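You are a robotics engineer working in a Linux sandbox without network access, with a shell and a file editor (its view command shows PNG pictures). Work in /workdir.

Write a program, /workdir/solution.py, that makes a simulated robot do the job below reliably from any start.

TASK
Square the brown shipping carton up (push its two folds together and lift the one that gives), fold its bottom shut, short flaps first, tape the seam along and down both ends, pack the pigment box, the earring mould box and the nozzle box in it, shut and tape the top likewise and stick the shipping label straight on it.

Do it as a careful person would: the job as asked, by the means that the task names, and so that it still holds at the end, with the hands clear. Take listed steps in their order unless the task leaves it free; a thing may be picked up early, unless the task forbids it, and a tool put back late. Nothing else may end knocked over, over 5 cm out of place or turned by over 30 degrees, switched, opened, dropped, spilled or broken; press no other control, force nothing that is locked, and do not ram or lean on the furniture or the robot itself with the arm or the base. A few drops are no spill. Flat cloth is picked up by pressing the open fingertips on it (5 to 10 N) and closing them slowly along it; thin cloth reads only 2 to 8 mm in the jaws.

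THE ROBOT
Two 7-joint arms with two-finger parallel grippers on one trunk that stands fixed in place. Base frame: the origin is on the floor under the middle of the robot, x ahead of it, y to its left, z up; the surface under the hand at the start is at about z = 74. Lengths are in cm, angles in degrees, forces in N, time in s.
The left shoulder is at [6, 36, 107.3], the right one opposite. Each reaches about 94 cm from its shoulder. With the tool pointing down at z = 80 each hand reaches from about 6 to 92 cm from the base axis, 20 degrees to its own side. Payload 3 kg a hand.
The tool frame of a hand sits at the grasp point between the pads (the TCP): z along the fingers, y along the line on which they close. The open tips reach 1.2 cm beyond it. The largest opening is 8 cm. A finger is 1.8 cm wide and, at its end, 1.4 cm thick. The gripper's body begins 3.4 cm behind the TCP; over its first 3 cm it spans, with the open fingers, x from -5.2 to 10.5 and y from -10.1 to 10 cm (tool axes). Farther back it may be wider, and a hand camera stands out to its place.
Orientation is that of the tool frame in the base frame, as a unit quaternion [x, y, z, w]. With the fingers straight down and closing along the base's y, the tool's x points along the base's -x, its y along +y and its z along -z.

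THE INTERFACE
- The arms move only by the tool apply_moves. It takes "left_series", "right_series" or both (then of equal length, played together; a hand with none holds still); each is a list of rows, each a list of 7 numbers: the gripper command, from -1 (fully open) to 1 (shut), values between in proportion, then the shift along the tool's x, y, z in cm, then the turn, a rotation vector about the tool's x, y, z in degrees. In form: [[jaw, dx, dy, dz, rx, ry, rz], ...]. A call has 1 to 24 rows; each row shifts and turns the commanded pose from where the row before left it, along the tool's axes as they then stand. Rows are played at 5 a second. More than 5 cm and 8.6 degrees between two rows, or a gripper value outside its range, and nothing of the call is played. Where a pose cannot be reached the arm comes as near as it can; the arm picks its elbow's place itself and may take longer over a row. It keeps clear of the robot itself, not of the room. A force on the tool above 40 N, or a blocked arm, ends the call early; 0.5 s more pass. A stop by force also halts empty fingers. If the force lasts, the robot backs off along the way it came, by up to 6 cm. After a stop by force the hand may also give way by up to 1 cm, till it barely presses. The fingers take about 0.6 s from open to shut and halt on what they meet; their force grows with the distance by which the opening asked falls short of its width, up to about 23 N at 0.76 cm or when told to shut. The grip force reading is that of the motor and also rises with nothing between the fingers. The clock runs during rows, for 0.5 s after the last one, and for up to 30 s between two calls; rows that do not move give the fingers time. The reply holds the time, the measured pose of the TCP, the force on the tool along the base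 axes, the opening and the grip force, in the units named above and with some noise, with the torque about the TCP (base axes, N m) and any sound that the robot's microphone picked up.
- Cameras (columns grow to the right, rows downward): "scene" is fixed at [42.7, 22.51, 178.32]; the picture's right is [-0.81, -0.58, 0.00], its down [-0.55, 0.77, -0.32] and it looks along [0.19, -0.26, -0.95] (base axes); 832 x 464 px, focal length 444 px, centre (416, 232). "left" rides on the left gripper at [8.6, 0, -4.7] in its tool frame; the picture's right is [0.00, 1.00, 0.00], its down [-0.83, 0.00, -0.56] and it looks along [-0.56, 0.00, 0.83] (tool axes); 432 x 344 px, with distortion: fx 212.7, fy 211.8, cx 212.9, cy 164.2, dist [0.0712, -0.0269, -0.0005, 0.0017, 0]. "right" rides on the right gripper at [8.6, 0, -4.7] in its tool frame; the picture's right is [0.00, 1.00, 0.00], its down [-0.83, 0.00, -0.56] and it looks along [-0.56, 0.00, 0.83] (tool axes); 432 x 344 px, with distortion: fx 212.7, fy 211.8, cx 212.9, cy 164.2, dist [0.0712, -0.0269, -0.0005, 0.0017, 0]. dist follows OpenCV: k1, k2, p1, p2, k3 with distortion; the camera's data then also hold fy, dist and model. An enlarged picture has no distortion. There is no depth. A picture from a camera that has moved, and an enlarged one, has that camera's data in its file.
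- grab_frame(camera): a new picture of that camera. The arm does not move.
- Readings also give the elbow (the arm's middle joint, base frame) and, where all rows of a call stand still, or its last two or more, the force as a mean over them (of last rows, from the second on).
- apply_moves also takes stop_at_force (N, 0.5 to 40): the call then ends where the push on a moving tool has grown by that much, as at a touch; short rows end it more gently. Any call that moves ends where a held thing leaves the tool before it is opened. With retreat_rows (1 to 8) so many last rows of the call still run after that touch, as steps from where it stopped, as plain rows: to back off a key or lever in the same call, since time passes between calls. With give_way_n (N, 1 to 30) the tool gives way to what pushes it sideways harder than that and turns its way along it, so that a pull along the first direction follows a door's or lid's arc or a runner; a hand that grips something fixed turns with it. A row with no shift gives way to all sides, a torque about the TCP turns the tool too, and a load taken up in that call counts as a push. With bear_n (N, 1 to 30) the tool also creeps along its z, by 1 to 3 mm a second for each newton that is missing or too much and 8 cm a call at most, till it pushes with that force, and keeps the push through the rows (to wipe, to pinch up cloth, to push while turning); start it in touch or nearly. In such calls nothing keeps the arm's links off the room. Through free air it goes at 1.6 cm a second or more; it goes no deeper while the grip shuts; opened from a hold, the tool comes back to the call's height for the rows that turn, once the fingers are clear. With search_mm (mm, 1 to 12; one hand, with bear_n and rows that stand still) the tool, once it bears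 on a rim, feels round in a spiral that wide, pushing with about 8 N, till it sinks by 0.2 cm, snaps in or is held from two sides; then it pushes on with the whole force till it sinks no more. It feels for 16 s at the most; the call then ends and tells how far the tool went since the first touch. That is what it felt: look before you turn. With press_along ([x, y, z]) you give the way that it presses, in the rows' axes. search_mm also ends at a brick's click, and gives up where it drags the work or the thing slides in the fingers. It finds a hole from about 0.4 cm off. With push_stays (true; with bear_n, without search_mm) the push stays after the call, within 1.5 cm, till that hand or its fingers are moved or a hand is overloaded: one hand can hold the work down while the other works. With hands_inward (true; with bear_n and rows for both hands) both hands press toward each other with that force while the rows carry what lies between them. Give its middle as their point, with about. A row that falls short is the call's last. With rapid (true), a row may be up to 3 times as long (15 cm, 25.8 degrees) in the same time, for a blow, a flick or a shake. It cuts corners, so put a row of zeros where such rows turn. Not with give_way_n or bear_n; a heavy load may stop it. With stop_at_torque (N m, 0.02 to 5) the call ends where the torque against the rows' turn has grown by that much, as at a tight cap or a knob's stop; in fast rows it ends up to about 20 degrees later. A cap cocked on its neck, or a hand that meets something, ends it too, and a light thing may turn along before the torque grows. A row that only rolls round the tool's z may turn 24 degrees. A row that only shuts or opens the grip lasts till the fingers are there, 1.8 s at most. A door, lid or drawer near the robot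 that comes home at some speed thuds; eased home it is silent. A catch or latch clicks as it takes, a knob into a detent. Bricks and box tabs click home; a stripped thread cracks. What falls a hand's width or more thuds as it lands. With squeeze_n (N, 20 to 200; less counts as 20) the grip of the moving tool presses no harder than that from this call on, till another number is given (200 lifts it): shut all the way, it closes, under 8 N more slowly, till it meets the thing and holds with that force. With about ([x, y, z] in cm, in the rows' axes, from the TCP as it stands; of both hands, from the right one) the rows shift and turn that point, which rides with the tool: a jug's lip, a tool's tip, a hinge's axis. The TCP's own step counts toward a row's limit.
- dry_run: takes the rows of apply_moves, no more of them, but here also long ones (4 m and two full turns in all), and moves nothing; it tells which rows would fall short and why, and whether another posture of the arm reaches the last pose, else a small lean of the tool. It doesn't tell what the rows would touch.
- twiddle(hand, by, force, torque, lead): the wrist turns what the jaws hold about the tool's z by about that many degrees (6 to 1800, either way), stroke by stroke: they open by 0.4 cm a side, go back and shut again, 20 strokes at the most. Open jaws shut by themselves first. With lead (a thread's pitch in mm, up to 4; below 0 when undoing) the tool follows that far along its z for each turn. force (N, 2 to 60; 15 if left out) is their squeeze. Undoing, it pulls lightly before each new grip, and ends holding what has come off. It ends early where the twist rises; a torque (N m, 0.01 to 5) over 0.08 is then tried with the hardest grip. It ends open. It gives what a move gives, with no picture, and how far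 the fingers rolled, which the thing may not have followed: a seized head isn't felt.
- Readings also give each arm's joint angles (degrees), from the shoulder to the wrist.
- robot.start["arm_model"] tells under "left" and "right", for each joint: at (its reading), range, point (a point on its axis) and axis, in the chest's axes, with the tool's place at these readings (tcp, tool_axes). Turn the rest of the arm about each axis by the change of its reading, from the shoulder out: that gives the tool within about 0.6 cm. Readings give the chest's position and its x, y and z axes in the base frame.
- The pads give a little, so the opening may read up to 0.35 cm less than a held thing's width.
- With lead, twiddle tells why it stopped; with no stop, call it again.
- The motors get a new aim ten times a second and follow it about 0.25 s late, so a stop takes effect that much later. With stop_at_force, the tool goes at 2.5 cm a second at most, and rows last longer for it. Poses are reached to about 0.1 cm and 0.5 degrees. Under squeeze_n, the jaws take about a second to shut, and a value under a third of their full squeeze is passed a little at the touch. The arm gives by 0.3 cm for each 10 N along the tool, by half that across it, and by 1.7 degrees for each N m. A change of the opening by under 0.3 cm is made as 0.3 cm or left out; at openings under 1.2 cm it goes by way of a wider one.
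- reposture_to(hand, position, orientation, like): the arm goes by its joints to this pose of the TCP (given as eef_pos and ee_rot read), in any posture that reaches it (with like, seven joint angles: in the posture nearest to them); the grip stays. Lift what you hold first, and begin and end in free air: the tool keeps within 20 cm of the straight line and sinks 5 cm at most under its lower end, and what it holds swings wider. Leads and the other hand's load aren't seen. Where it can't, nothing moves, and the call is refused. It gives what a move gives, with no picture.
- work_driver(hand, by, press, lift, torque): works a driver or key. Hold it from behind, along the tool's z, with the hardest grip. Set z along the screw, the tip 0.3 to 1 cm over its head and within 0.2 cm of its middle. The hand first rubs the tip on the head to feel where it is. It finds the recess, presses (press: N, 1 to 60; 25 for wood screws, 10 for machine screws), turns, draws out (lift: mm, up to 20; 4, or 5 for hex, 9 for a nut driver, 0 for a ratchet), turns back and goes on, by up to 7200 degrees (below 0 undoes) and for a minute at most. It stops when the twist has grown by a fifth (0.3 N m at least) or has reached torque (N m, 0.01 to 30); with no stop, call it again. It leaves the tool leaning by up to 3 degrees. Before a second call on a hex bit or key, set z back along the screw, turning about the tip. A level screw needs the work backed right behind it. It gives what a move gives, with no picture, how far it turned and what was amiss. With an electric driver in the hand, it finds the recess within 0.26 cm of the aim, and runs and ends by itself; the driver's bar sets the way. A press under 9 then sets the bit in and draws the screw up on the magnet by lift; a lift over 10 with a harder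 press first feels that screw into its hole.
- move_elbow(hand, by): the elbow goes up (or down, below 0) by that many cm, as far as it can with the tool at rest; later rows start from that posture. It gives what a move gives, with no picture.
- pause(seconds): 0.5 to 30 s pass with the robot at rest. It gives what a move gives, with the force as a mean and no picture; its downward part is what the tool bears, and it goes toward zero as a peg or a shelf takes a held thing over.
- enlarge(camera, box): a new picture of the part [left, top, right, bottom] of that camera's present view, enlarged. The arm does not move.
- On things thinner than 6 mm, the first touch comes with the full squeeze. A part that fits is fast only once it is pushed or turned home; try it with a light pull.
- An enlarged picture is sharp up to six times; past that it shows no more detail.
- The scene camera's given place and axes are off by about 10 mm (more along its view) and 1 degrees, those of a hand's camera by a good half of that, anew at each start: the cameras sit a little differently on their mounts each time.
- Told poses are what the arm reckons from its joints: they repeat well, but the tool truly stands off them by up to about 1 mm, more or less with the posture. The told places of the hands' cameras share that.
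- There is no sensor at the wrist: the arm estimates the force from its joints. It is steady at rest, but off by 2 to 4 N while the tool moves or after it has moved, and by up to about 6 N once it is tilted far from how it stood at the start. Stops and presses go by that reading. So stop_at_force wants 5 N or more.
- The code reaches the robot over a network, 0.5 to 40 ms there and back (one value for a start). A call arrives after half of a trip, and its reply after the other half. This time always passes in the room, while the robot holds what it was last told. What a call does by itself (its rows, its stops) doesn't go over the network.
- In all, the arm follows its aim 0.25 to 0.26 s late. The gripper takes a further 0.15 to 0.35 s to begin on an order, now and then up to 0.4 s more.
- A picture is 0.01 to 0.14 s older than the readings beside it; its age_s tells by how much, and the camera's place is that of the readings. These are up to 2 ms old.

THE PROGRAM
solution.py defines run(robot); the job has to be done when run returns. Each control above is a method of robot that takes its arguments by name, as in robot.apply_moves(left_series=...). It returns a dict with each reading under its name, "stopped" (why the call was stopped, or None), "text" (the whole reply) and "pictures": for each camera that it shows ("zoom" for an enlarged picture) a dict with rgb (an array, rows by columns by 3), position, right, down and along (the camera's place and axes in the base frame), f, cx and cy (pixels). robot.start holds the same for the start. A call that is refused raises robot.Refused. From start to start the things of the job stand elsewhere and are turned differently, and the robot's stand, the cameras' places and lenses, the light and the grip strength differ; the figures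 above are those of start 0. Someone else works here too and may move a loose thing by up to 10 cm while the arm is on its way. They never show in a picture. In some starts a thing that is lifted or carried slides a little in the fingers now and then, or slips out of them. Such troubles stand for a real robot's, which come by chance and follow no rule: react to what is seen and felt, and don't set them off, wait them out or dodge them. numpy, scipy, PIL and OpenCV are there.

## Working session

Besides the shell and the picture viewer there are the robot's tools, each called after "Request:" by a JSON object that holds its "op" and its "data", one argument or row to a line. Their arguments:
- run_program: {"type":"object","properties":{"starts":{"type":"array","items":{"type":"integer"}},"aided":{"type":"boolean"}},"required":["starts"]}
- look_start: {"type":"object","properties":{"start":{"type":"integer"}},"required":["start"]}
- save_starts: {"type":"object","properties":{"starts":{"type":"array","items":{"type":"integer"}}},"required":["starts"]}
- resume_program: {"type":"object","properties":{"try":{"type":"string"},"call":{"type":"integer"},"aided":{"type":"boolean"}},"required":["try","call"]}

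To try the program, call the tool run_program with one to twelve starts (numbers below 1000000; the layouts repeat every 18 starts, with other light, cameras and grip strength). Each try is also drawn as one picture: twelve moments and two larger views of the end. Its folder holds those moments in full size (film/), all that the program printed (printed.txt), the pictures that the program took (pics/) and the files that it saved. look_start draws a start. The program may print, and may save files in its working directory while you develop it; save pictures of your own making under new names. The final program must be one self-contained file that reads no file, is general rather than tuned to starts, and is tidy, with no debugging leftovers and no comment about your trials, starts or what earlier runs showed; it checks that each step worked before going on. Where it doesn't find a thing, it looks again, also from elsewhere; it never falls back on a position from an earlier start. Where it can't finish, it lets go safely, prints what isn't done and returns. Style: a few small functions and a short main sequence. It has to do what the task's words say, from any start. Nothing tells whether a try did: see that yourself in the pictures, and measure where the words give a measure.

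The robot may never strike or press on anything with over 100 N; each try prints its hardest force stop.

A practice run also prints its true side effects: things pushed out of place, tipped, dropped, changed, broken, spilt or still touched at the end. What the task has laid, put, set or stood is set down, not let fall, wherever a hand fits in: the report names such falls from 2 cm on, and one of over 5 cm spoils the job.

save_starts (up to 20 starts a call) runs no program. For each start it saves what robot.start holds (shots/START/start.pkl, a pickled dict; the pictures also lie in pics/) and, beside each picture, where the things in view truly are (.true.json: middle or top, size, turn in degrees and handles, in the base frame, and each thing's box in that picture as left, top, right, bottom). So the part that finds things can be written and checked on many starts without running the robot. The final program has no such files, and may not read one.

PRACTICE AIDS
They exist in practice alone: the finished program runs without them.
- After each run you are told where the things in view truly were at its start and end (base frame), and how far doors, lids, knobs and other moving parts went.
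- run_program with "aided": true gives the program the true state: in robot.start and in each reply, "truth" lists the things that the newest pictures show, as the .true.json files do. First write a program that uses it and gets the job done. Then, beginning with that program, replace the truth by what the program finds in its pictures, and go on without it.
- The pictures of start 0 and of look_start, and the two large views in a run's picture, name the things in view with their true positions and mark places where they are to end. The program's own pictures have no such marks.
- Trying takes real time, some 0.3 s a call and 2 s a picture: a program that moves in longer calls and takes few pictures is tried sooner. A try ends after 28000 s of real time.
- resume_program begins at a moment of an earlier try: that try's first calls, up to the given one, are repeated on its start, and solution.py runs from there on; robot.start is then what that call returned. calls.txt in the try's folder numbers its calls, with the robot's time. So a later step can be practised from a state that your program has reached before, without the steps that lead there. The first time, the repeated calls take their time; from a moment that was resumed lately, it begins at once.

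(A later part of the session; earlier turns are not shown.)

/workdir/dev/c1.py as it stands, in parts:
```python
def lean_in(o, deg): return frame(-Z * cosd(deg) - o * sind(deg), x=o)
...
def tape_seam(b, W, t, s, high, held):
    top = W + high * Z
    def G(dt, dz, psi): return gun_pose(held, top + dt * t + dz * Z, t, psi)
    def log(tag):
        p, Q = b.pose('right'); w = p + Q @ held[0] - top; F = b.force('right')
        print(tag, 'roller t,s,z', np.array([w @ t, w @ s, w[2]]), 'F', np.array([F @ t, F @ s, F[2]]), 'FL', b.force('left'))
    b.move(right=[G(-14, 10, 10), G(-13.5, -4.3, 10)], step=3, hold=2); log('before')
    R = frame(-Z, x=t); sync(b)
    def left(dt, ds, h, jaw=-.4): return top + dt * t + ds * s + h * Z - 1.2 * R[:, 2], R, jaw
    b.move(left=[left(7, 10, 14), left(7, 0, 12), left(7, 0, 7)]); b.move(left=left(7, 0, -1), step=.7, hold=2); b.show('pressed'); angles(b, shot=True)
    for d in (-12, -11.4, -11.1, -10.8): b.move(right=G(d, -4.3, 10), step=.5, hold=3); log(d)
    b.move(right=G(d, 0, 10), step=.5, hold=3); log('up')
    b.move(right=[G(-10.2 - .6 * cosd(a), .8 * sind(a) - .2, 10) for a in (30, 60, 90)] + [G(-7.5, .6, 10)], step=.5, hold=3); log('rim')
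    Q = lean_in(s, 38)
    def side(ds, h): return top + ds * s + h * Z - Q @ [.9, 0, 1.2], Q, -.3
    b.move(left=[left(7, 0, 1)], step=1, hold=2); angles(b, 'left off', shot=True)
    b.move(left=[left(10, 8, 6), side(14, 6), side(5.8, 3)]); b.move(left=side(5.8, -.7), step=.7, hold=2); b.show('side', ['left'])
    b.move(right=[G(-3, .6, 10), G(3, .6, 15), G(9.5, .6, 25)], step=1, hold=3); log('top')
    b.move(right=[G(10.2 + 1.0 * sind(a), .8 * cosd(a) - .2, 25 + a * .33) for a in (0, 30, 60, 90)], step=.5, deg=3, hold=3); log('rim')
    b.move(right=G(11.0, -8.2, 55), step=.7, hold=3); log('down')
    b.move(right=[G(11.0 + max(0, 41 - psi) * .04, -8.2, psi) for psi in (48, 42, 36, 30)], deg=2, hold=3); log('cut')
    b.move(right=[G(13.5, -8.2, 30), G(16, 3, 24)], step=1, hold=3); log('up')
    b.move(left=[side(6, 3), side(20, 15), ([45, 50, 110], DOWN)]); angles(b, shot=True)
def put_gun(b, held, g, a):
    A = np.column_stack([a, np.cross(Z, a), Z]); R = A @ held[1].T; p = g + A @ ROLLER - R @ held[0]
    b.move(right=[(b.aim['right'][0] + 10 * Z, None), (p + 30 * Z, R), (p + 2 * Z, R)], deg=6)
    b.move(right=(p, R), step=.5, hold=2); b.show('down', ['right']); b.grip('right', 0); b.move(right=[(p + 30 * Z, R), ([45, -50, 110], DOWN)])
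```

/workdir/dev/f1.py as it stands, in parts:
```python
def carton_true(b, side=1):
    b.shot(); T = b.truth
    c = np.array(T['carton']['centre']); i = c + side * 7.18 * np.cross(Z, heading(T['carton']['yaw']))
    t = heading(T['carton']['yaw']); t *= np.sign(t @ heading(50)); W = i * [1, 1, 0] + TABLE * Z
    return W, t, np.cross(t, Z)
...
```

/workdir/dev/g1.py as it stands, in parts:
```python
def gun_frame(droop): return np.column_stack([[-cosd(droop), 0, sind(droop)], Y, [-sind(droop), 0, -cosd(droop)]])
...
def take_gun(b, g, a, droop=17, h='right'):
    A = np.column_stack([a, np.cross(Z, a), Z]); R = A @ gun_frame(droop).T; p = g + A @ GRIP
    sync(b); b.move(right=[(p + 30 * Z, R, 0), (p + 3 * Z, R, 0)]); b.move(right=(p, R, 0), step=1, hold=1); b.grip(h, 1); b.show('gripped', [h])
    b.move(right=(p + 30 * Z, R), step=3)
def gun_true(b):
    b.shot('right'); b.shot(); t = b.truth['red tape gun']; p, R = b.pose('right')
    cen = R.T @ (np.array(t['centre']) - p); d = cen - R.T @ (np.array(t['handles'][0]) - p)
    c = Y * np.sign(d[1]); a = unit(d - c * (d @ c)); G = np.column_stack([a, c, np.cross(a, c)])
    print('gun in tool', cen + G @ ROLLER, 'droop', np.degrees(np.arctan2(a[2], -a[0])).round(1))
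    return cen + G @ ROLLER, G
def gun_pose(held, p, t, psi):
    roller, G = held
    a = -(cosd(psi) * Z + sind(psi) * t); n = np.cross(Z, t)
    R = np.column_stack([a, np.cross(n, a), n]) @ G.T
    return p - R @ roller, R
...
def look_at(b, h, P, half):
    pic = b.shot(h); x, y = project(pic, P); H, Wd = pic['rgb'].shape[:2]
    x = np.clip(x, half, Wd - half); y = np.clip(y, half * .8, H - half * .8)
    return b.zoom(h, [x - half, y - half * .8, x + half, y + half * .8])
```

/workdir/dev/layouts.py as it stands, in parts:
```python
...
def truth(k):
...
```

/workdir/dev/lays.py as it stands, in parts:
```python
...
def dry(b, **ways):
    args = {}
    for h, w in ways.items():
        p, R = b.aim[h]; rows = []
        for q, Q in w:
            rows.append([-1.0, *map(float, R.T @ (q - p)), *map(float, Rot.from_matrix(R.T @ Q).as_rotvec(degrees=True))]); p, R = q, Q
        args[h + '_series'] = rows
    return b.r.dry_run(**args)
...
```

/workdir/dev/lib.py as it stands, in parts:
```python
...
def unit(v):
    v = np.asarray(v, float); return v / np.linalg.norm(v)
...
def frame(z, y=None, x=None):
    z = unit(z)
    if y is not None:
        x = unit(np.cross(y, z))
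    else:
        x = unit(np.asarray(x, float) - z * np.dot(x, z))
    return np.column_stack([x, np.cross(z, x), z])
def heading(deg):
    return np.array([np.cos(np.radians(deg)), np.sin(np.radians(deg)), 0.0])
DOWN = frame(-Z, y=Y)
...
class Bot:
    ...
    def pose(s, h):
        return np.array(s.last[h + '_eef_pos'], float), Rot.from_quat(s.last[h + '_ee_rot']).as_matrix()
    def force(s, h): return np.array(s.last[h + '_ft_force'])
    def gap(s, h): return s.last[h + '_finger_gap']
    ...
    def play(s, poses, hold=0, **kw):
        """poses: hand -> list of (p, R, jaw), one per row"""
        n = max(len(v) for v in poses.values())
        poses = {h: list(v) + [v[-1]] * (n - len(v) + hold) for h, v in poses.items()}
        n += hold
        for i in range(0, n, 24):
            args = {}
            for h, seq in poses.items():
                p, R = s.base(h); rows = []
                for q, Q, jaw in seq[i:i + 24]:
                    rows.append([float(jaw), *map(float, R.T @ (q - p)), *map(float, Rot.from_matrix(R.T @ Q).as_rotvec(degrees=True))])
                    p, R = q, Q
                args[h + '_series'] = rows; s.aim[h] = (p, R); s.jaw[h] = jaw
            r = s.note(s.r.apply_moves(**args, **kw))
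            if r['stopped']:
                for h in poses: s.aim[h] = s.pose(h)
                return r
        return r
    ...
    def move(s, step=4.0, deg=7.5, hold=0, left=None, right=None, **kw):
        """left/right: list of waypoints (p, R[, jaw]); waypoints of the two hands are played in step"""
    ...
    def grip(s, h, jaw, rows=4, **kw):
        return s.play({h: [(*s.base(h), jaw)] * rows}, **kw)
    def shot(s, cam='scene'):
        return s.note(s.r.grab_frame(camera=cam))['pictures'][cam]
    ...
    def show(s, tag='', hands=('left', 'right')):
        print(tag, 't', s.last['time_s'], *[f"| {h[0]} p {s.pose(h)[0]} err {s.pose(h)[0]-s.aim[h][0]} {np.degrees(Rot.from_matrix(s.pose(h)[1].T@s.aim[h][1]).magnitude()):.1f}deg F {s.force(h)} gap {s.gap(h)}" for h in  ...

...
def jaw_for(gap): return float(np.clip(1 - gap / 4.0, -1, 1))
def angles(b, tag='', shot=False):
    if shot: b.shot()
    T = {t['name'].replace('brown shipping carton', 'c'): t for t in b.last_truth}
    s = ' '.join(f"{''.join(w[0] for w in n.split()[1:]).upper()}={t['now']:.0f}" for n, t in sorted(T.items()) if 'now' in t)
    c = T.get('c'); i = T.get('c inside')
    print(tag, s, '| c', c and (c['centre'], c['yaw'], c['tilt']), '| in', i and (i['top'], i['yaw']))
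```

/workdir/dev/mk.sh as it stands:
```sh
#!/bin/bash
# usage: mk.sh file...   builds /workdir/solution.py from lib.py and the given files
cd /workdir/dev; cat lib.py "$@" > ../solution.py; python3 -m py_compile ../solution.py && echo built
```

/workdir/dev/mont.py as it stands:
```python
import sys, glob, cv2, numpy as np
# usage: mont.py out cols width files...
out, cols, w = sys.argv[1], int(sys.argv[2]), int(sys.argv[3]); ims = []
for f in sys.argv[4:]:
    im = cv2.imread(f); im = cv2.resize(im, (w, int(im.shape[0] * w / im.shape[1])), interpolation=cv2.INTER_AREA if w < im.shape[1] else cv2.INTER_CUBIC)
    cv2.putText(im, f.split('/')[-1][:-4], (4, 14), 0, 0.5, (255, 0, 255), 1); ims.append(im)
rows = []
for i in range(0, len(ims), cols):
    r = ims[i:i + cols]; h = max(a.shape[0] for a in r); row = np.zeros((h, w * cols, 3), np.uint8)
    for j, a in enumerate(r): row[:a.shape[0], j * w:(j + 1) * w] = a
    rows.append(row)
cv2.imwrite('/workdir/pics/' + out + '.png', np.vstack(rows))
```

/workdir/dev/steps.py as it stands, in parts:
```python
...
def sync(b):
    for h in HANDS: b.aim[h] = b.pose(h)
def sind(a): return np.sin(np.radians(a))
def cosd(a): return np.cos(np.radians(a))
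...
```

```bash
cd /workdir
cd dev; cat > e21.py <<'E'
import re
def stroke(W, hd, high, psi_end=52, lean=20):
    t = heading(hd); s = np.cross(t, Z); top = W + high * Z; held = (np.array([-17.42, -3.3, 5.5]), gun_frame(18))
    G = lambda dt, dz, psi: gun_pose(held, top + dt * t + dz * Z, t, psi)
    o = unit(s + t); R = lean_in(o, lean); Q = lean_in(s, 38)
    H = lambda h: (top + 5.2 * t + h * Z - 1.2 * R[:, 2], R); S = lambda ds, h: (top + ds * s + h * Z - Q @ [.9, 0, 1.2], Q)
    park = (np.array([40., 55, 110]), DOWN); A = np.eye(3) @ gun_frame(17).T; g = np.array([W[0] + 3, W[1] + 35, 107])
    return [(park, (g, A)), (park, G(-5, 18, 15)), (park, G(-14, 10, 10)), ((H(14)[0] + 10 * s, R), G(-13.5, -4.3, 10)), (H(7), G(-13.5, -4.3, 10)), (H(-1), G(-13.5, -4.3, 10)),
            (H(-1), G(-10.8, -4.3, 10)), (H(-1), G(-10.8, .6, 10)), (H(-1), G(-6, .6, 10)), (H(3), G(-6, .6, 10)), (S(10, 5), G(-6, .6, 10)), (S(5.8, -.7), G(-6, .6, 10)),
            (S(5.8, -.7), G(3, .6, 15)), (S(5.8, -.7), G(9.5, .6, 25)), (S(5.8, -.7), G(11, 0, psi_end)), (S(5.8, -.7), G(11, -8.2, psi_end)), (S(5.8, -.7), G(11.4, -8.2, 30)), (S(5.8, -.7), G(14, 3, 24))]
def brief(r):
    if 'fall short' not in r['text'] and 'row' not in r['text'].split('\n')[0].replace('rows', ''): pass
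    m = re.search(r'row (\d+): ([^;]*); short by ([\d.]+)', r['text'])
    if not m: return 'ok'
    why = m[2]; hand = 'L' if r['text'].rfind('left', 0, m.start()) > r['text'].rfind('right', 0, m.start()) else 'R'
    return f"{hand}{m[1]}{'A' if 'other arm' in why else 'S' if 'stretched' in why else 'J' if 'joint' in why else 'B'}"
def run(robot):
    b = Bot(robot); first = 3; whys = set()
    for high in (10.75, 17.55):
        for y in (-34, -20, -6):
            for x in (38, 45, 52, 59, 66):
                out = []
                for hd in (150, 165, 180, 195, 210, 225):
                    rows = stroke(np.array([x, y, 74.]), hd, high); r = dry(b, left=[a for a, _ in rows], right=[a for _, a in rows])
                    out.append(brief(r)); whys |= set(re.findall(r'row \d+: ([^;]*);', r['text']))
                    if first and out[-1] != 'ok': first -= 1; print(r['text'][:500])
                print(high, x, y, ' '.join(f'{o:5s}' for o in out))
    print(whys)
E
./mk.sh steps.py f1.py g1.py c1.py lays.py e21.py
```

```text
built
```

Request:
{"op": "run_program", "data": {
  "starts": [0],
  "aided": true
}}

```text
start 0: the program ran to its end; ended at 2 s after 180 calls; force stops 0; side effects: none; picture: runs/055_start0/film.png
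truly, at the start (base frame, cm): brown shipping carton middle [59.3, -1.7, 74.2], turned -77.0 degrees; pigment box middle [82.2, -18.5, 75.7], turned 136.0 degrees; brown shipping carton inside top [55.0, -2.7, 81.3], turned -77.0 degrees; earring mould box middle [79.6, -34.5, 75.5], turned -104.0 degrees; nozzle box middle [77.2, 0.9, 75.4], turned -175.0 degrees; shipping label middle [67.2, 40.7, 81.5], turned -118.0 degrees; brown shipping carton back bottom flap middle [54.0, -17.3, 75.1], turned to 0.0 degrees (shut 90.0, open 0.0); brown shipping carton back wall middle [62.4, -15.4, 75.1], turned to 178.0 degrees (shut 90.0, open 0.0); brown shipping carton back top flap middle [70.8, -13.5, 75.1], turned to 0.0 degrees (shut 90.0, open 0.0); red tape gun middle [63.8, 21.2, 76.9], turned 4.0 degrees; brown shipping carton front bottom flap middle [50.9, -3.6, 74.2], turned to 0.0 degrees (shut 90.0, open 0.0); brown shipping carton left bottom flap middle [50.6, -0.6, 74.8], turned to 0.0 degrees (shut 90.0, open 0.0); brown shipping carton left wall middle [58.7, 1.2, 74.8], turned to 2.0 degrees (shut 90.0, open 0.0); brown shipping carton left top flap middle [66.7, 3.0, 74.8], turned to 0.0 degrees (shut 90.0, open 0.0); brown shipping carton front top flap middle [67.8, 0.2, 74.2], turned to 0.0 degrees (shut 90.0, open 0.0); label feeder middle [70.3, 39.0, 77.7], turned -118.0 degrees
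truly, at the end (base frame, cm): brown shipping carton middle [59.3, -1.7, 74.2], turned -77.0 degrees; pigment box middle [82.2, -18.5, 75.7], turned 136.0 degrees; brown shipping carton inside top [55.0, -2.7, 81.3], turned -77.0 degrees; earring mould box middle [79.6, -34.5, 75.5], turned -104.0 degrees; nozzle box middle [77.2, 0.9, 75.4], turned -175.0 degrees; shipping label middle [67.2, 40.7, 81.5], turned -118.0 degrees; brown shipping carton back bottom flap middle [54.0, -17.3, 75.1], turned to 0.0 degrees (shut 90.0, open 0.0); brown shipping carton back wall middle [62.4, -15.4, 75.1], turned to 178.0 degrees (shut 90.0, open 0.0); brown shipping carton back top flap middle [70.8, -13.5, 75.1], turned to 0.0 degrees (shut 90.0, open 0.0); red tape gun middle [63.8, 21.2, 76.9], turned 4.0 degrees; brown shipping carton front bottom flap middle [50.9, -3.6, 74.2], turned to 0.0 degrees (shut 90.0, open 0.0); brown shipping carton left bottom flap middle [50.6, -0.6, 74.8], turned to 0.0 degrees (shut 90.0, open 0.0); brown shipping carton left wall middle [58.7, 1.2, 74.8], turned to 2.0 degrees (shut 90.0, open 0.0); brown shipping carton left top flap middle [66.7, 3.0, 74.8], turned to 0.0 degrees (shut 90.0, open 0.0); brown shipping carton front top flap middle [67.8, 0.2, 74.2], turned to 0.0 degrees (shut 90.0, open 0.0); label feeder middle [70.3, 39.0, 77.7], turned -118.0 degrees
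truly, parts that move: brown shipping carton back bottom flap turns from 90 (shut) to 0 (open) degrees: 0 at the start, 0 to 0 on the way, 0 at the end; brown shipping carton back wall turns from 90 (shut) to 0 (open) degrees: 178 at the start, 178 to 178 on the way, 178 at the end; brown shipping carton back top flap turns from 90 (shut) to 0 (open) degrees: 0 at the start, 0 to 0 on the way, 0 at the end; brown shipping carton front bottom flap turns from 90 (shut) to 0 (open) degrees: 0 at the start, 0 to 0 on the way, 0 at the end; brown shipping carton left bottom flap turns from 90 (shut) to 0 (open) degrees: 0 at the start, 0 to 0 on the way, 0 at the end; brown shipping carton left wall turns from 90 (shut) to 0 (open) degrees: 2 at the start, 2 to 2 on the way, 2 at the end; brown shipping carton left top flap turns from 90 (shut) to 0 (open) degrees: 0 at the start, 0 to 0 on the way, 0 at the end; brown shipping carton front top flap turns from 90 (shut) to 0 (open) degrees: 0 at the start, 0 to 0 on the way, 0 at the end
right hand would fall short: row 13, 14, 15, 16, 17, 18 (row 13: joint 4 at its end (1 is at the shoulder); short by 5.5 cm and 3.0 degrees; no clear posture reaches the last pose from here)
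right hand would fall short: row 14, 15, 16, 17, 18 (row 14: joint 4 at its end (1 is at the shoulder); short by 9.4 cm and 10.0 degrees; no clear posture reaches the last pose from here)
right hand would fall short: row 14, 15, 16, 17, 18 (row 14: the arm would meet the robot's body; short by 0.5 cm and 0.0 degrees; no clear posture reaches the last pose from here; it does with the tool turned by [-12.0, 9.0, 26.0] degrees about the base axes)
10.75 38 -34 R13J  R14J  R14B  R15B  ok    L4A  
10.75 45 -34 R14J  R14J  R15B  ok    L4A   L4A  
10.75 52 -34 R14J  R15J  ok    ok    L4A   L4A  
10.75 59 -34 L11S  R15J  ok    ok    L5A   L4A  
10.75 66 -34 L5S   L5S   L5S   L5S   L5S   L5S  
10.75 38 -20 R13B  R13J  R14J  R14B  R15B  ok   
10.75 45 -20 R15J  R14B  R14J  R15B  ok    ok   
10.75 52 -20 R15J  R15B  R15J  ok    ok    ok   
10.75 59 -20 R15J  ok    R15J  ok    ok    ok   
10.75 66 -20 ok    ok    ok    ok    R3S   R3S  
10.75 38 -6 R16J  R15J  R14B  R14J  R15J  ok   
10.75 45 -6 R16J  R15J  R15B  R15J  ok    ok   
10.75 52 -6 R15J  R15J  ok    R15J  ok    ok   
10.75 59 -6 R1S   R1S   R1S   R1S   R1S   R1S  
10.75 66 -6 R1S   R1S   R1S   R1S   R1S   L4A  
17.55 38 -34 R13J  R14B  R15B  R16B  L4A   L4A  
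17.55 45 -34 R14J  R14J  R15B  ok    L4A   L4A  
17.55 52 -34 R14J  R15J  ok    ok    L4A   L4A  
17.55 59 -34 L11S  R15J  ok    ok    L5A   L5S  
17.55 66 -34 L5S   L5S   L5S   L5S   L5S   L4A  
17.55 38 -20 R14J  R13J  R14J  R14B  R15B  ok   
17.55 45 -20 R15J  R14J  R14J  R15B  ok    ok   
17.55 52 -20 R15J  R15B  R15J  ok    ok    ok   
17.55 59 -20 R16J  ok    R15J  ok    ok    ok   
17.55 66 -20 ok    ok    ok    ok    R3S   L5A  
17.55 38 -6 ok    R15B  R15B  R14J  R15J  ok   
17.55 45 -6 R16J  R16B  R15B  R15J  ok    ok   
17.55 52 -6 R16J  R16J  ok    R15J  ok    ok   
17.55 59 -6 R1S   R1S   R1S   R1S   R1S   R1S  
17.55 66 -6 R1S   R1S   R1S   R1S   R1S   L4A  
{"the arm would meet the robot's body", 'joint 5 at its end (1 is at the shoulder)', 'joint 2, 5 at its end (1 is at the shoulder)', 'joint 4, 5 at its end (1 is at the shoulder)', 'the arm would meet the other arm', 'joint 4 at its end (1 is at the shoulder)', 'the arm is stretched'}
```

```bash
cd /workdir
ls runs/054_start0/pics | tail -6; python3 dev/mont.py lab 2 640 $(ls runs/054_start0/pics/*_left.png | tail -1) $(ls runs/054_start0/pics/*zoom*.png | tail -1)
```

```text
401_zoom.json
401_zoom.png
404_left.json
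404_left.png
405_zoom.json
405_zoom.png
```

View /workdir/pics/lab.png

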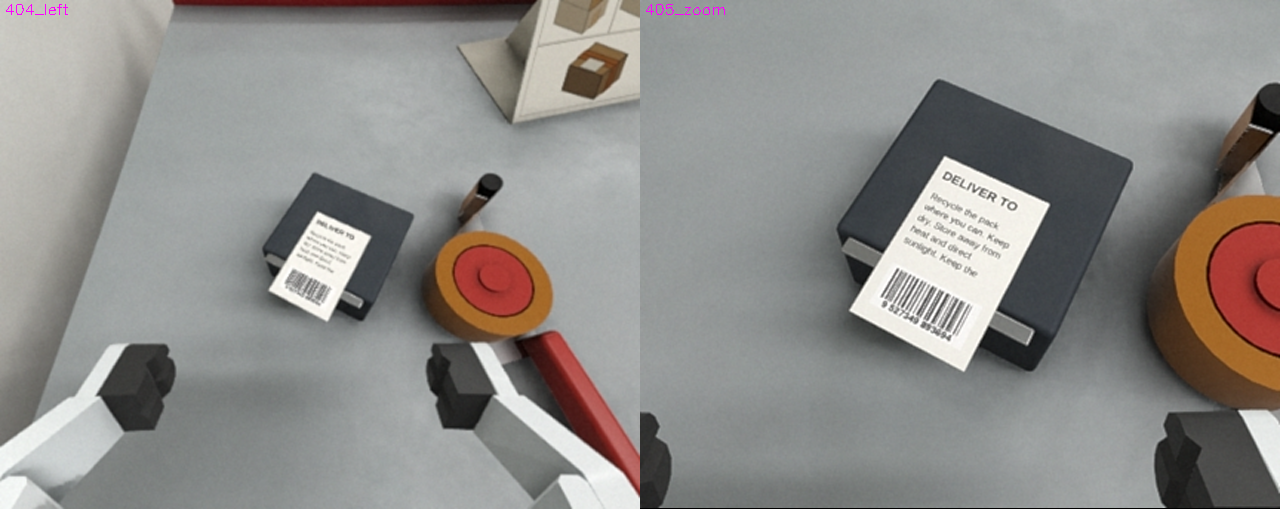

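```bash
cd /workdir/dev; python3 - <<'E'
s=open('lib.py').read()
s=s.replace("""            if r['stopped']:
                for h in poses""","""            if 'out of reach' in r['text']: raise RuntimeError('held back')
            if r['stopped']:
                for h in poses""")
open('lib.py','w').write(s)
s=open('c1.py').read()
s=s.replace("""    R = frame(-Z, x=t); sync(b)
    def left(dt, ds, h, jaw=-.4): return top + dt * t + ds * s + h * Z - 1.2 * R[:, 2], R, jaw
    b.move(left=[left(7, 10, 14), left(7, 0, 12), left(7, 0, 7)]); b.move(left=left(7, 0, -1), step=.7, hold=2)""","""    R = lean_in(unit(s + t), 15); sync(b)
    def left(dt, ds, h, jaw=-.8): return top + (dt - 1.8) * t + ds * s + h * Z - 1.2 * R[:, 2], R, jaw
    b.move(left=[left(7, 10, 14), left(7, 0, 12), left(7, 0, 7)]); b.move(left=left(7, 0, -.9), step=.7, hold=2)""").replace("G(-7.5, .6, 10)]","G(-6, .6, 10)]")
open('c1.py','w').write(s)
E
cat > l1.py <<'E'
def label_hand(tip, d, pitch, jaw):
    R = frame(d * cosd(pitch) - Z * sind(pitch), x=np.cross(Z, d)); return tip - 1.2 * R[:, 2], R, jaw
def ltruth(b, tag):
    b.shot(); b.shot('left'); print(tag, b.truth['shipping label'], 'gap', b.gap('left'), 'F', b.force('left'))
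def take_label(b, L, d):
    tip = L - 3.4 * d; j = jaw_for(3.2); sync(b)
    b.move(left=[label_hand(tip - 6 * d + 20 * Z, d, 35, j), label_hand(tip - 4 * d + .4 * Z, d, 35, j)]); b.move(left=label_hand(tip, d, 35, j), step=1, hold=2); ltruth(b, 'at')
    b.grip('left', 1, rows=5); ltruth(b, 'shut')
    b.move(left=label_hand(tip - 1 * d + 2 * Z, d, 35, 1), step=.4, hold=2); ltruth(b, 'up2')
    b.move(left=label_hand(tip + 1 * d + 6 * Z, d, 35, 1), step=.6, hold=2); ltruth(b, 'up6')
    b.move(left=label_hand(tip + 1 * d + 14 * Z, d, 35, 1), step=1, hold=2); ltruth(b, 'up14'); look_at(b, 'left', tip + 4 * d + 12 * Z, 120)
E
cat > e20.py <<'E'
def run(robot):
    b = Bot(robot); T = b.truth
    W, t, s = carton_true(b, -1); t, s = -t, -s; angles(b)
    g, a = np.array([63.5, 21.0, 76.9]), heading(4)
    b.grip('right', 0, squeeze_n=200); take_gun(b, g, a); held = gun_true(b)
    b.move(right=gun_pose(held, W + 28 * Z - 5 * t, t, 15), deg=5, hold=2); held = gun_true(b)
    tape_seam(b, W, t, s, 10.75, held); put_gun(b, held, g, a); pic = b.shot(); look_at(b, 'scene', W + 10 * Z, 70)
    b.grip('left', 0, squeeze_n=200); print('label at call', b.last['time_s'])
    take_label(b, np.array([67.2, 40.7, 81.5]), heading(-28))
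E
./mk.sh steps.py f1.py g1.py p1.py c1.py l1.py e20.py
```

```text
built
```

Request:
{"op": "resume_program", "data": {
  "try": "053_start0",
  "call": 295,
  "aided": true
}}

```text
start 0: the program ran to its end; ended at 665 s after 61 calls; force stops 1, the hardest at 40 N; side effects: po label is still touched; earring mould box was let fall 3 cm into its place; picture: runs/056_start0/film.png
truly, at the start (base frame, cm): brown shipping carton middle [59.3, -1.7, 74.2], turned -77.0 degrees; pigment box middle [82.2, -18.5, 75.7], turned 136.0 degrees; brown shipping carton inside top [55.0, -2.7, 81.3], turned -77.0 degrees; earring mould box middle [79.6, -34.5, 75.5], turned -104.0 degrees; nozzle box middle [77.2, 0.9, 75.4], turned -175.0 degrees; shipping label middle [67.2, 40.7, 81.5], turned -118.0 degrees; brown shipping carton back bottom flap middle [54.0, -17.3, 75.1], turned to 0.0 degrees (shut 90.0, open 0.0); brown shipping carton back wall middle [62.4, -15.4, 75.1], turned to 178.0 degrees (shut 90.0, open 0.0); brown shipping carton back top flap middle [70.8, -13.5, 75.1], turned to 0.0 degrees (shut 90.0, open 0.0); red tape gun middle [63.8, 21.2, 76.9], turned 4.0 degrees; brown shipping carton front bottom flap middle [50.9, -3.6, 74.2], turned to 0.0 degrees (shut 90.0, open 0.0); brown shipping carton left bottom flap middle [50.6, -0.6, 74.8], turned to 0.0 degrees (shut 90.0, open 0.0); brown shipping carton left wall middle [58.7, 1.2, 74.8], turned to 2.0 degrees (shut 90.0, open 0.0); brown shipping carton left top flap middle [66.7, 3.0, 74.8], turned to 0.0 degrees (shut 90.0, open 0.0); brown shipping carton front top flap middle [67.8, 0.2, 74.2], turned to 0.0 degrees (shut 90.0, open 0.0); label feeder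 middle [70.3, 39.0, 77.7], turned -118.0 degrees
truly, at the end (base frame, cm): brown shipping carton middle [63.0, 0.3, 79.2], turned 42.0 degrees; pigment box middle [86.8, -20.3, 75.7], turned 133.0 degrees; shipping label middle [67.5, 40.5, 93.0], turned -118.0 degrees; label feeder middle [70.3, 39.0, 77.7], turned -118.0 degrees; red tape gun middle [63.6, 20.8, 76.9], turned 4.0 degrees
truly, parts that move: brown shipping carton back bottom flap turns from 90 (shut) to 0 (open) degrees: 0 at the start, 0 to 90 on the way, 90 at the end; brown shipping carton back wall turns from 90 (shut) to 0 (open) degrees: 178 at the start, 90.8 to 178 on the way, 90.8 at the end; brown shipping carton back top flap turns from 90 (shut) to 0 (open) degrees: 0 at the start, 0 to 90.3 on the way, 90.3 at the end; brown shipping carton front bottom flap turns from 90 (shut) to 0 (open) degrees: 0 at the start, 0 to 0 on the way, 0 at the end; brown shipping carton left bottom flap turns from 90 (shut) to 0 (open) degrees: 0 at the start, 0 to 0 on the way, 0 at the end; brown shipping carton left wall turns from 90 (shut) to 0 (open) degrees: 2 at the start, 2 to 89.2 on the way, 89.2 at the end; brown shipping carton left top flap turns from 90 (shut) to 0 (open) degrees: 0 at the start, 0 to 90 on the way, 90 at the end; brown shipping carton front top flap turns from 90 (shut) to 0 (open) degrees: 0 at the start, 0 to 90.3 on the way, 90.3 at the end
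78 98.92] err [-0.04  0.01  0.04] 0.1deg F [ 1.4  0.5 -0.8] gap 2.2
 BTF=90 FTF=90 LTF=90 RTF=90 | c ([59.8, -3.8, 79.2], 13.0, 90) | in None
-12 roller t,s,z [-11.96  -0.03  -4.27] F [-1.84  0.4  -0.5 ] FL [-2.4  3.  12.5]
-11.4 roller t,s,z [-11.58   0.04  -4.24] F [-3.13  0.2  -0.9 ] FL [-2.7  3.5 12.8]
-11.1 roller t,s,z [-11.43   0.07  -4.23] F [-4.92 -0.01  0.4 ] FL [-2.9  3.3 12.8]
  >> heard: rip
-10.8 roller t,s,z [-11.11   0.09  -4.19] F [-5.58  1.07 -0.7 ] FL [-2.9  3.3 13. ]
up roller t,s,z [-10.75  -0.06   0.11] F [-3.51  0.52  0.7 ] FL [-2.8  3.  12.6]
  >> heard: rip, rip
rim roller t,s,z [-5.86 -0.02  0.97] F [-2.68 -0.41  7.9 ] FL [-2.3  2.8 12.5]
left off BTF=90 FTF=90 LTF=90 RTF=90 | c ([59.8, -3.9, 79.2], 13.0, 90) | in None
side t 599.7 | l p [59.85 -5.1  85.93] err [-0.25  0.02  0.38] 0.2deg F [1.  0.6 5.7] gap 5.2
  >> heard: rip, rip, rip, rip
top roller t,s,z [ 9.54 -0.04  0.92] F [-1.93  0.37  5.7 ] FL [0.4 0.8 5.8]
rim roller t,s,z [11.41 -0.19 -0.06] F [ 0.7  -0.35  1.5 ] FL [0.6 0.8 5.8]
  >> heard: rip
down roller t,s,z [10.76  0.12 -7.07] F [11.45  0.18 13.7 ] FL [4.6 1.8 4.2]
  >> heard: snap / stopped in row 15 (right hand): the force on the tool passed its limit at 40 N (the readings are from after the stop); the commanded pose is now the measured one
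cut roller t,s,z [ 9.79 -0.04 -6.6 ] F [ 0.34  0.28 -0.7 ] FL [-0.9 -0.4  1.8]
up roller t,s,z [16.06 -0.18  3.09] F [ 0.16  0.65 -1.  ] FL [-0.4  0.2  2.3]
 BTF=90 FTF=90 LTF=90 LW=89 RTF=90 | c ([63.0, 0.3, 79.2], 42.0, 90) | in None
down t 635.8 | r p [59.47 18.84 76.82] err [-0.05 -0.17 -0.08] 0.3deg F [0.7 0.4 2.7] gap 2.2
label at call 646.2
at {'name': 'shipping label', 'centre': [67.2, 40.7, 81.5], 'size': [6.0, 9.5, 0.0], 'yaw': -118.0, 'tilt': 0, 'foot_top_z': [81.4, 81.6]} gap 3.17 F [ 0.4  0.  -1.3]
shut {'name': 'shipping label', 'centre': [67.3, 40.6, 82.0], 'size': [6.0, 9.5, 0.0], 'yaw': -118.0, 'tilt': 0, 'foot_top_z': [81.5, 82.6]} gap 0.29 F [-5.8  1.3  9.4]
up2 {'name': 'shipping label', 'centre': [66.4, 41.1, 82.8], 'size': [6.0, 9.5, 0.0], 'yaw': -118.0, 'tilt': 14, 'foot_top_z': [81.5, 84.2]} gap 0.04 F [ 3.1  0.7 -3. ]
up6 {'name': 'shipping label', 'centre': [67.4, 40.5, 85.0], 'size': [6.0, 9.5, 0.0], 'yaw': -118.0, 'tilt': 43, 'foot_top_z': [81.9, 88.1]} gap 0.04 F [-0.1 -0.3 -2.8]
up14 {'name': 'shipping label', 'centre': [67.5, 40.5, 93.0], 'size': [6.0, 9.5, 0.0], 'yaw': -118.0, 'tilt': 43, 'foot_top_z': [89.9, 96.1]} gap 0.04 F [-1.3 -0.9 -2.7]
```

```bash
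cd /workdir; ls runs/056_start0/pics/*.png | xargs -n1 basename | tr '\n' ' '; Z=($(ls runs/056_start0/pics/*zoom*.png)); L=($(ls runs/056_start0/pics/*_left.png)); python3 dev/mont.py lab 2 640 ${Z[0]} ${L[1]} ${L[2]} ${Z[1]}; grep -n "" runs/056_start0/calls.txt | sed -n '308,335p' | cut -d: -f2 | tr '\n' ';'
```

```text
358_scene.png 359_scene.png 365_right.png 366_scene.png 368_right.png 369_scene.png 373_scene.png 381_scene.png 392_scene.png 399_scene.png 400_scene.png 401_zoom.png 405_scene.png 406_left.png 408_scene.png 409_left.png 411_scene.png 412_left.png 414_scene.png 415_left.png 417_scene.png 418_left.png 419_left.png 420_zoom.png 308 577.2 s apply_moves;309 580.6 s apply_moves;310 580.6 s grab_frame;311 582.5 s apply_moves;312 584.0 s apply_moves;313 585.4 s apply_moves;314 586.7 s apply_moves;315 589.6 s apply_moves;316 593.1 s apply_moves;317 594.4 s apply_moves;318 594.4 s grab_frame;319 597.5 s apply_moves;320 599.7 s apply_moves;321 605.0 s apply_moves;322 610.3 s apply_moves;323 611.9 s apply_moves;324 615.4 s apply_moves;325 618.8 s apply_moves;326 623.0 s apply_moves;327 627.2 s apply_moves;328 627.2 s grab_frame;329 632.6 s apply_moves;330 634.0 s apply_moves;331 635.8 s apply_moves;332 638.3 s apply_moves;333 643.6 s apply_moves;334 644.6 s apply_moves;335 644.6 s grab_frame;
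```

View /workdir/pics/lab.png

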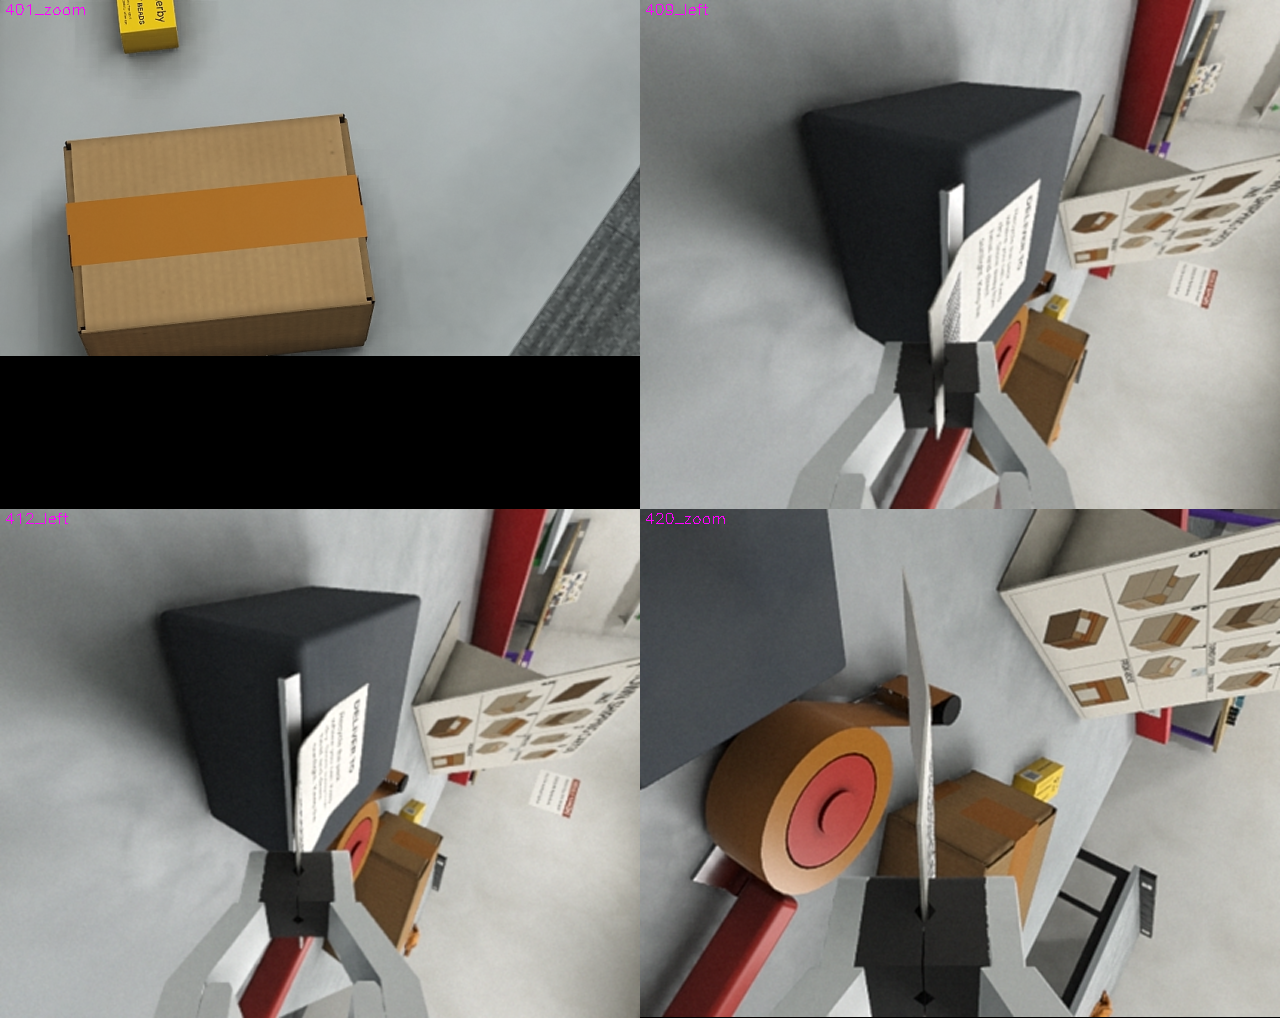

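```bash
cd /workdir
cd dev; cat >> l1.py <<'E'
def lay_label(b, W, t, high, pitch=50):
    """t: from the gripped end toward the free end"""
    top = W + high * Z; H = lambda dt, dz, p=pitch, jaw=1: label_hand(top + dt * t + dz * Z, t, p, jaw)
    def log(tag):
        b.shot(); b.shot('left'); L = b.truth['shipping label']; print(tag, 'label t %.1f s %.1f' % ((L['centre'] - top) @ t, (L['centre'] - top) @ np.cross(Z, t)), L['yaw'], L['tilt'], np.array(L['foot_top_z']) - top[2], 'F', b.force('left'), b.gap('left')); angles(b)
    sync(b); b.move(left=[H(-2, 18, 35), H(-1.6, 8, 35)], hold=2); log('above')
    b.move(left=[H(-1.6, 5.5, 35), H(-2.4, 4, 40)], step=.6, hold=2); log('touch')
    b.move(left=[H(-2.9, 2.5, 45), H(-3.2, 1.5)], step=.5, hold=2); log('low')
    b.move(left=H(-3.2, 1.5, pitch, jaw_for(1.3)), hold=4); log('open')
    b.move(left=[H(-5, 1.9, pitch, jaw_for(1.3)), H(-8, 4, pitch, jaw_for(1.3))], step=.5, hold=2); log('away')
    b.move(left=[H(-8, 15), ([45, 50, 110], DOWN)]); log('parked'); look_at(b, 'scene', top, 70)
E
cat > e20.py <<'E'
def run(robot):
    b = Bot(robot); T = b.truth; b.jaw['left'] = -.8; b.jaw['right'] = 1
    W, t, s = carton_true(b, -1); t, s = -t, -s; top = W + 10.7 * Z
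    held = (np.array([-17.42, -3.28, 5.43]), gun_frame(17.6)); g, a = np.array([63.5, 21.0, 76.9]), heading(4)
    def G(dt, dz, psi): return gun_pose(held, top + dt * t + dz * Z, t, psi)
    def log(tag):
        p, Q = b.pose('right'); w = p + Q @ held[0] - top; F = b.force('right')
        print(tag, 'roller t,s,z', np.array([w @ t, w @ s, w[2]]), 'F', np.array([F @ t, F @ s, F[2]]), 'FL', b.force('left')); return w @ t
    def bear(d, n): return dict(bear_n=n, press_along=[float(x) for x in b.aim['right'][1].T @ d])
    b.move(right=G(-12.2, -4.3, 10), step=.5, hold=2); log('near')
    b.move(right=G(-12.2, -4.3, 10), hold=10, **bear(t, 5)); log('bear')
    b.move(right=G(-12.2, -.3, 10), step=.3, hold=2, **bear(t, 5)); d = log('up'); sync(b)
    b.move(right=[G(d, -.3, 10)], hold=3); log('same')
    b.move(right=[G(-10.2 - .7 * cosd(a), .8 * sind(a) - .2, 10) for a in (30, 60, 90)] + [G(-6, .6, 10)], step=.5, hold=3); log('rim')
    Q = lean_in(s, 38)
    def side(ds, h): return top + ds * s + h * Z - Q @ [.9, 0, 1.2], Q, -.3
    p, R = b.aim['left']; b.move(left=[(p + 2 * Z, R), (p + 6 * Z + 8 * s + 3 * t, R), side(14, 6), side(5.8, 3)]); b.aim['left'] = b.pose('left'); b.move(left=side(5.8, -1.2), step=.7, hold=2); b.show('side', ['left'])
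    b.move(right=[G(-3, .6, 10), G(3, .6, 15), G(9.5, .6, 25)], step=1, hold=3); log('top')
    b.move(right=[G(10.2 + 1.2 * sind(a), .9 * cosd(a) - .3, 25 + a * .28) for a in (0, 30, 60, 90)], step=.5, deg=3, hold=3); log('rim')
    for z in (-3, -7): b.move(right=G(11.4, z, 50), step=.3, hold=3, **bear(-t, 4)); log(z)
    d = log('down'); sync(b)
    for psi in (46, 42, 38):
        r = b.move(right=G(d - .3, -6.8, psi), deg=1, hold=3); log(psi)
        if 'snap' in r['text']: break
    b.move(right=[G(13.5, -6.8, psi), G(16, 3, 30)], step=1, hold=3); log('up'); sync(b)
    b.move(left=[side(6, 3), side(20, 15), ([45, 50, 110], DOWN)]); angles(b, shot=True)
    put_gun(b, held, g, a)
    b.grip('left', 0, squeeze_n=200); take_label(b, np.array([67.2, 40.7, 81.5]), heading(-28))
    b.move(left=label_hand(np.array([50, 30, 105]), heading(0), 35, 1)); W, t, s = carton_true(b, -1); print('lay at', b.last['time_s'])
    lay_label(b, W, t, 10.7)
E
sed -i 's/def ltruth(b, tag):/def ltruth(b, tag):\n    if tag != "up14": return/' l1.py; ./mk.sh steps.py f1.py g1.py p1.py c1.py l1.py e20.py
```

```text
built
```

Request:
{"op": "resume_program", "data": {
  "try": "056_start0",
  "call": 310,
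  "aided": true
}}

```text
start 0: the program ran to its end; ended at 689 s after 58 calls; force stops 0; side effects: earring mould box was let fall 3 cm into its place; picture: runs/057_start0/film.png
truly, at the start (base frame, cm): brown shipping carton middle [59.3, -1.7, 74.2], turned -77.0 degrees; pigment box middle [82.2, -18.5, 75.7], turned 136.0 degrees; brown shipping carton inside top [55.0, -2.7, 81.3], turned -77.0 degrees; earring mould box middle [79.6, -34.5, 75.5], turned -104.0 degrees; nozzle box middle [77.2, 0.9, 75.4], turned -175.0 degrees; shipping label middle [67.2, 40.7, 81.5], turned -118.0 degrees; brown shipping carton back bottom flap middle [54.0, -17.3, 75.1], turned to 0.0 degrees (shut 90.0, open 0.0); brown shipping carton back wall middle [62.4, -15.4, 75.1], turned to 178.0 degrees (shut 90.0, open 0.0); brown shipping carton back top flap middle [70.8, -13.5, 75.1], turned to 0.0 degrees (shut 90.0, open 0.0); red tape gun middle [63.8, 21.2, 76.9], turned 4.0 degrees; brown shipping carton front bottom flap middle [50.9, -3.6, 74.2], turned to 0.0 degrees (shut 90.0, open 0.0); brown shipping carton left bottom flap middle [50.6, -0.6, 74.8], turned to 0.0 degrees (shut 90.0, open 0.0); brown shipping carton left wall middle [58.7, 1.2, 74.8], turned to 2.0 degrees (shut 90.0, open 0.0); brown shipping carton left top flap middle [66.7, 3.0, 74.8], turned to 0.0 degrees (shut 90.0, open 0.0); brown shipping carton front top flap middle [67.8, 0.2, 74.2], turned to 0.0 degrees (shut 90.0, open 0.0); label feeder middle [70.3, 39.0, 77.7], turned -118.0 degrees
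truly, at the end (base frame, cm): brown shipping carton middle [53.7, -5.4, 79.2], turned 10.0 degrees; pigment box middle [86.8, -20.3, 75.7], turned 133.0 degrees; shipping label middle [54.9, -12.9, 84.5], turned -81.0 degrees; label feeder middle [70.3, 39.0, 77.7], turned -118.0 degrees; brown shipping carton back top flap middle [55.7, -16.0, 84.3], turned to 90.3 degrees (shut 90.0, open 0.0); brown shipping carton back wall middle [56.3, -19.5, 79.2], turned to 90.8 degrees (shut 90.0, open 0.0); brown shipping carton left top flap middle [48.5, -13.5, 83.9], turned to 90.0 degrees (shut 90.0, open 0.0)
truly, parts that move: brown shipping carton back bottom flap turns from 90 (shut) to 0 (open) degrees: 0 at the start, 0 to 90 on the way, 90 at the end; brown shipping carton back wall turns from 90 (shut) to 0 (open) degrees: 178 at the start, 90.7 to 178 on the way, 90.8 at the end; brown shipping carton back top flap turns from 90 (shut) to 0 (open) degrees: 0 at the start, 0 to 90.3 on the way, 90.3 at the end; brown shipping carton front bottom flap turns from 90 (shut) to 0 (open) degrees: 0 at the start, 0 to 0 on the way, 0 at the end; brown shipping carton left bottom flap turns from 90 (shut) to 0 (open) degrees: 0 at the start, 0 to 0 on the way, 0 at the end; brown shipping carton left wall turns from 90 (shut) to 0 (open) degrees: 2 at the start, 2 to 89.3 on the way, 89.2 at the end; brown shipping carton left top flap turns from 90 (shut) to 0 (open) degrees: 0 at the start, 0 to 90 on the way, 90 at the end; brown shipping carton front top flap turns from 90 (shut) to 0 (open) degrees: 0 at the start, 0 to 90.3 on the way, 90.3 at the end
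[-11.73   0.03  -4.31] F [-0.88 -0.2  -0.5 ] FL [-2.8  3.3 12.8]
up roller t,s,z [-11.46  -0.06  -0.22] F [-4.15 -0.24  0.8 ] FL [-2.8  3.3 12.8]
same roller t,s,z [-11.56  -0.03  -0.38] F [-3.43 -0.69  0.3 ] FL [-2.7  3.2 12.7]
  >> heard: rip, rip
rim roller t,s,z [-5.97  0.09  1.03] F [-3.78  0.36  8.4 ] FL [-2.2  2.8 12.5]
side t 598.9 | l p [60.1  -5.16 85.93] err [-0.   -0.04  0.93] 0.1deg F [-3.7  4.2 18.7] gap 5.15
  >> heard: rip, rip, rip, rip
top roller t,s,z [9.57 0.2  1.05] F [-2.38  0.07  7.6 ] FL [-3.1  3.9 18.5]
rim roller t,s,z [11.72  0.18 -0.03] F [-0.64  0.98  1.6 ] FL [-3.3  4.  18.5]
  >> heard: rip
-3 roller t,s,z [12.13  0.31 -1.97] F [ 3.92 -0.53 10.  ] FL [ 0.1  4.3 17.9]
  >> heard: snap
-7 roller t,s,z [14.91  0.22 -6.66] F [ 0.86 -0.62  1.4 ] FL [ 2.9  3.3 16.9]
down roller t,s,z [14.91  0.22 -6.66] F [ 0.86 -0.62  1.4 ] FL [ 2.9  3.3 16.9]
46 roller t,s,z [14.76  0.   -6.83] F [ 0.96  0.73 -0.8 ] FL [ 2.5  3.3 17. ]
42 roller t,s,z [14.64  0.02 -6.81] F [ 0.64  0.35 -0.1 ] FL [ 2.7  3.1 16.9]
38 roller t,s,z [14.62 -0.01 -6.76] F [ 0.29 -1.27 -0.4 ] FL [ 2.6  2.  17.1]
up roller t,s,z [15.96  0.08  3.03] F [-0.3   0.85 -0.6 ] FL [ 2.6  2.2 17.1]
 BTF=90 BW=91 FTF=90 LTF=90 LW=89 RTF=90 | c ([59.9, -3.7, 79.2], 13.0, 90) | in None
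down t 639.3 | r p [59.31 18.86 76.8 ] err [-0.23 -0.09 -0.01] 0.3deg F [-0.2  0.1  2. ] gap 2.2
up14 {'name': 'shipping label', 'centre': [67.5, 40.5, 93.2], 'size': [6.0, 9.5, 0.0], 'yaw': -118.0, 'tilt': 43, 'foot_top_z': [90.1, 96.3]} gap 0.04 F [ 0.7 -0.3 -3.2]
lay at 668.8
above label t 1.0 s -0.4 -78.0 43 [2.5 8.7] F [ 0.5 -0.9 -2.4] 0.04
 BTF=90 BW=91 FTF=90 LTF=90 LW=89 RTF=90 RW=89 | c ([59.9, -3.7, 79.2], 13.0, 90) | in None
touch label t 0.6 s -0.5 -78.0 32 [-0.3  4.8] F [ 2.3  0.1 -1. ] 0.04
 BTF=90 BW=91 FTF=90 LTF=90 LW=89 RTF=90 RW=89 | c ([59.9, -3.7, 79.2], 13.0, 90) | in None
low label t 0.2 s -0.6 -77.0 1 [-0.3  2.4] F [ 0.2  1.2 -0.5] 0.04
 BTF=90 BW=91 FTF=90 LTF=90 LW=89 RTF=90 RW=89 | c ([59.7, -3.9, 79.2], 13.0, 90) | in None
open label t -0.1 s -0.5 -77.0 2 [-0.3  2. ] F [-0.5  2.4 -1.1] 1.33
 BTF=90 BW=91 FTF=90 LTF=90 LW=89 RTF=90 RW=89 | c ([59.7, -3.8, 79.2], 13.0, 90) | in None
away label t -5.5 s -0.7 -80.0 43 [-0.3  4.5] F [ 0.1  1.1 -1.7] 1.33
 BTF=90 BW=91 FTF=90 LTF=90 LW=89 RTF=90 RW=89 | c ([54.2, -5.3, 79.2], 10.0, 90) | in None
parked label t -6.9 s -0.7 -81.0 0 [-0.3 -0.2] F [ 0.5  1.  -0.9] 0.0
 BTF=90 BW=91 LTF=90 | c ([53.7, -5.4, 79.2], 10.0, 90) | in None
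```

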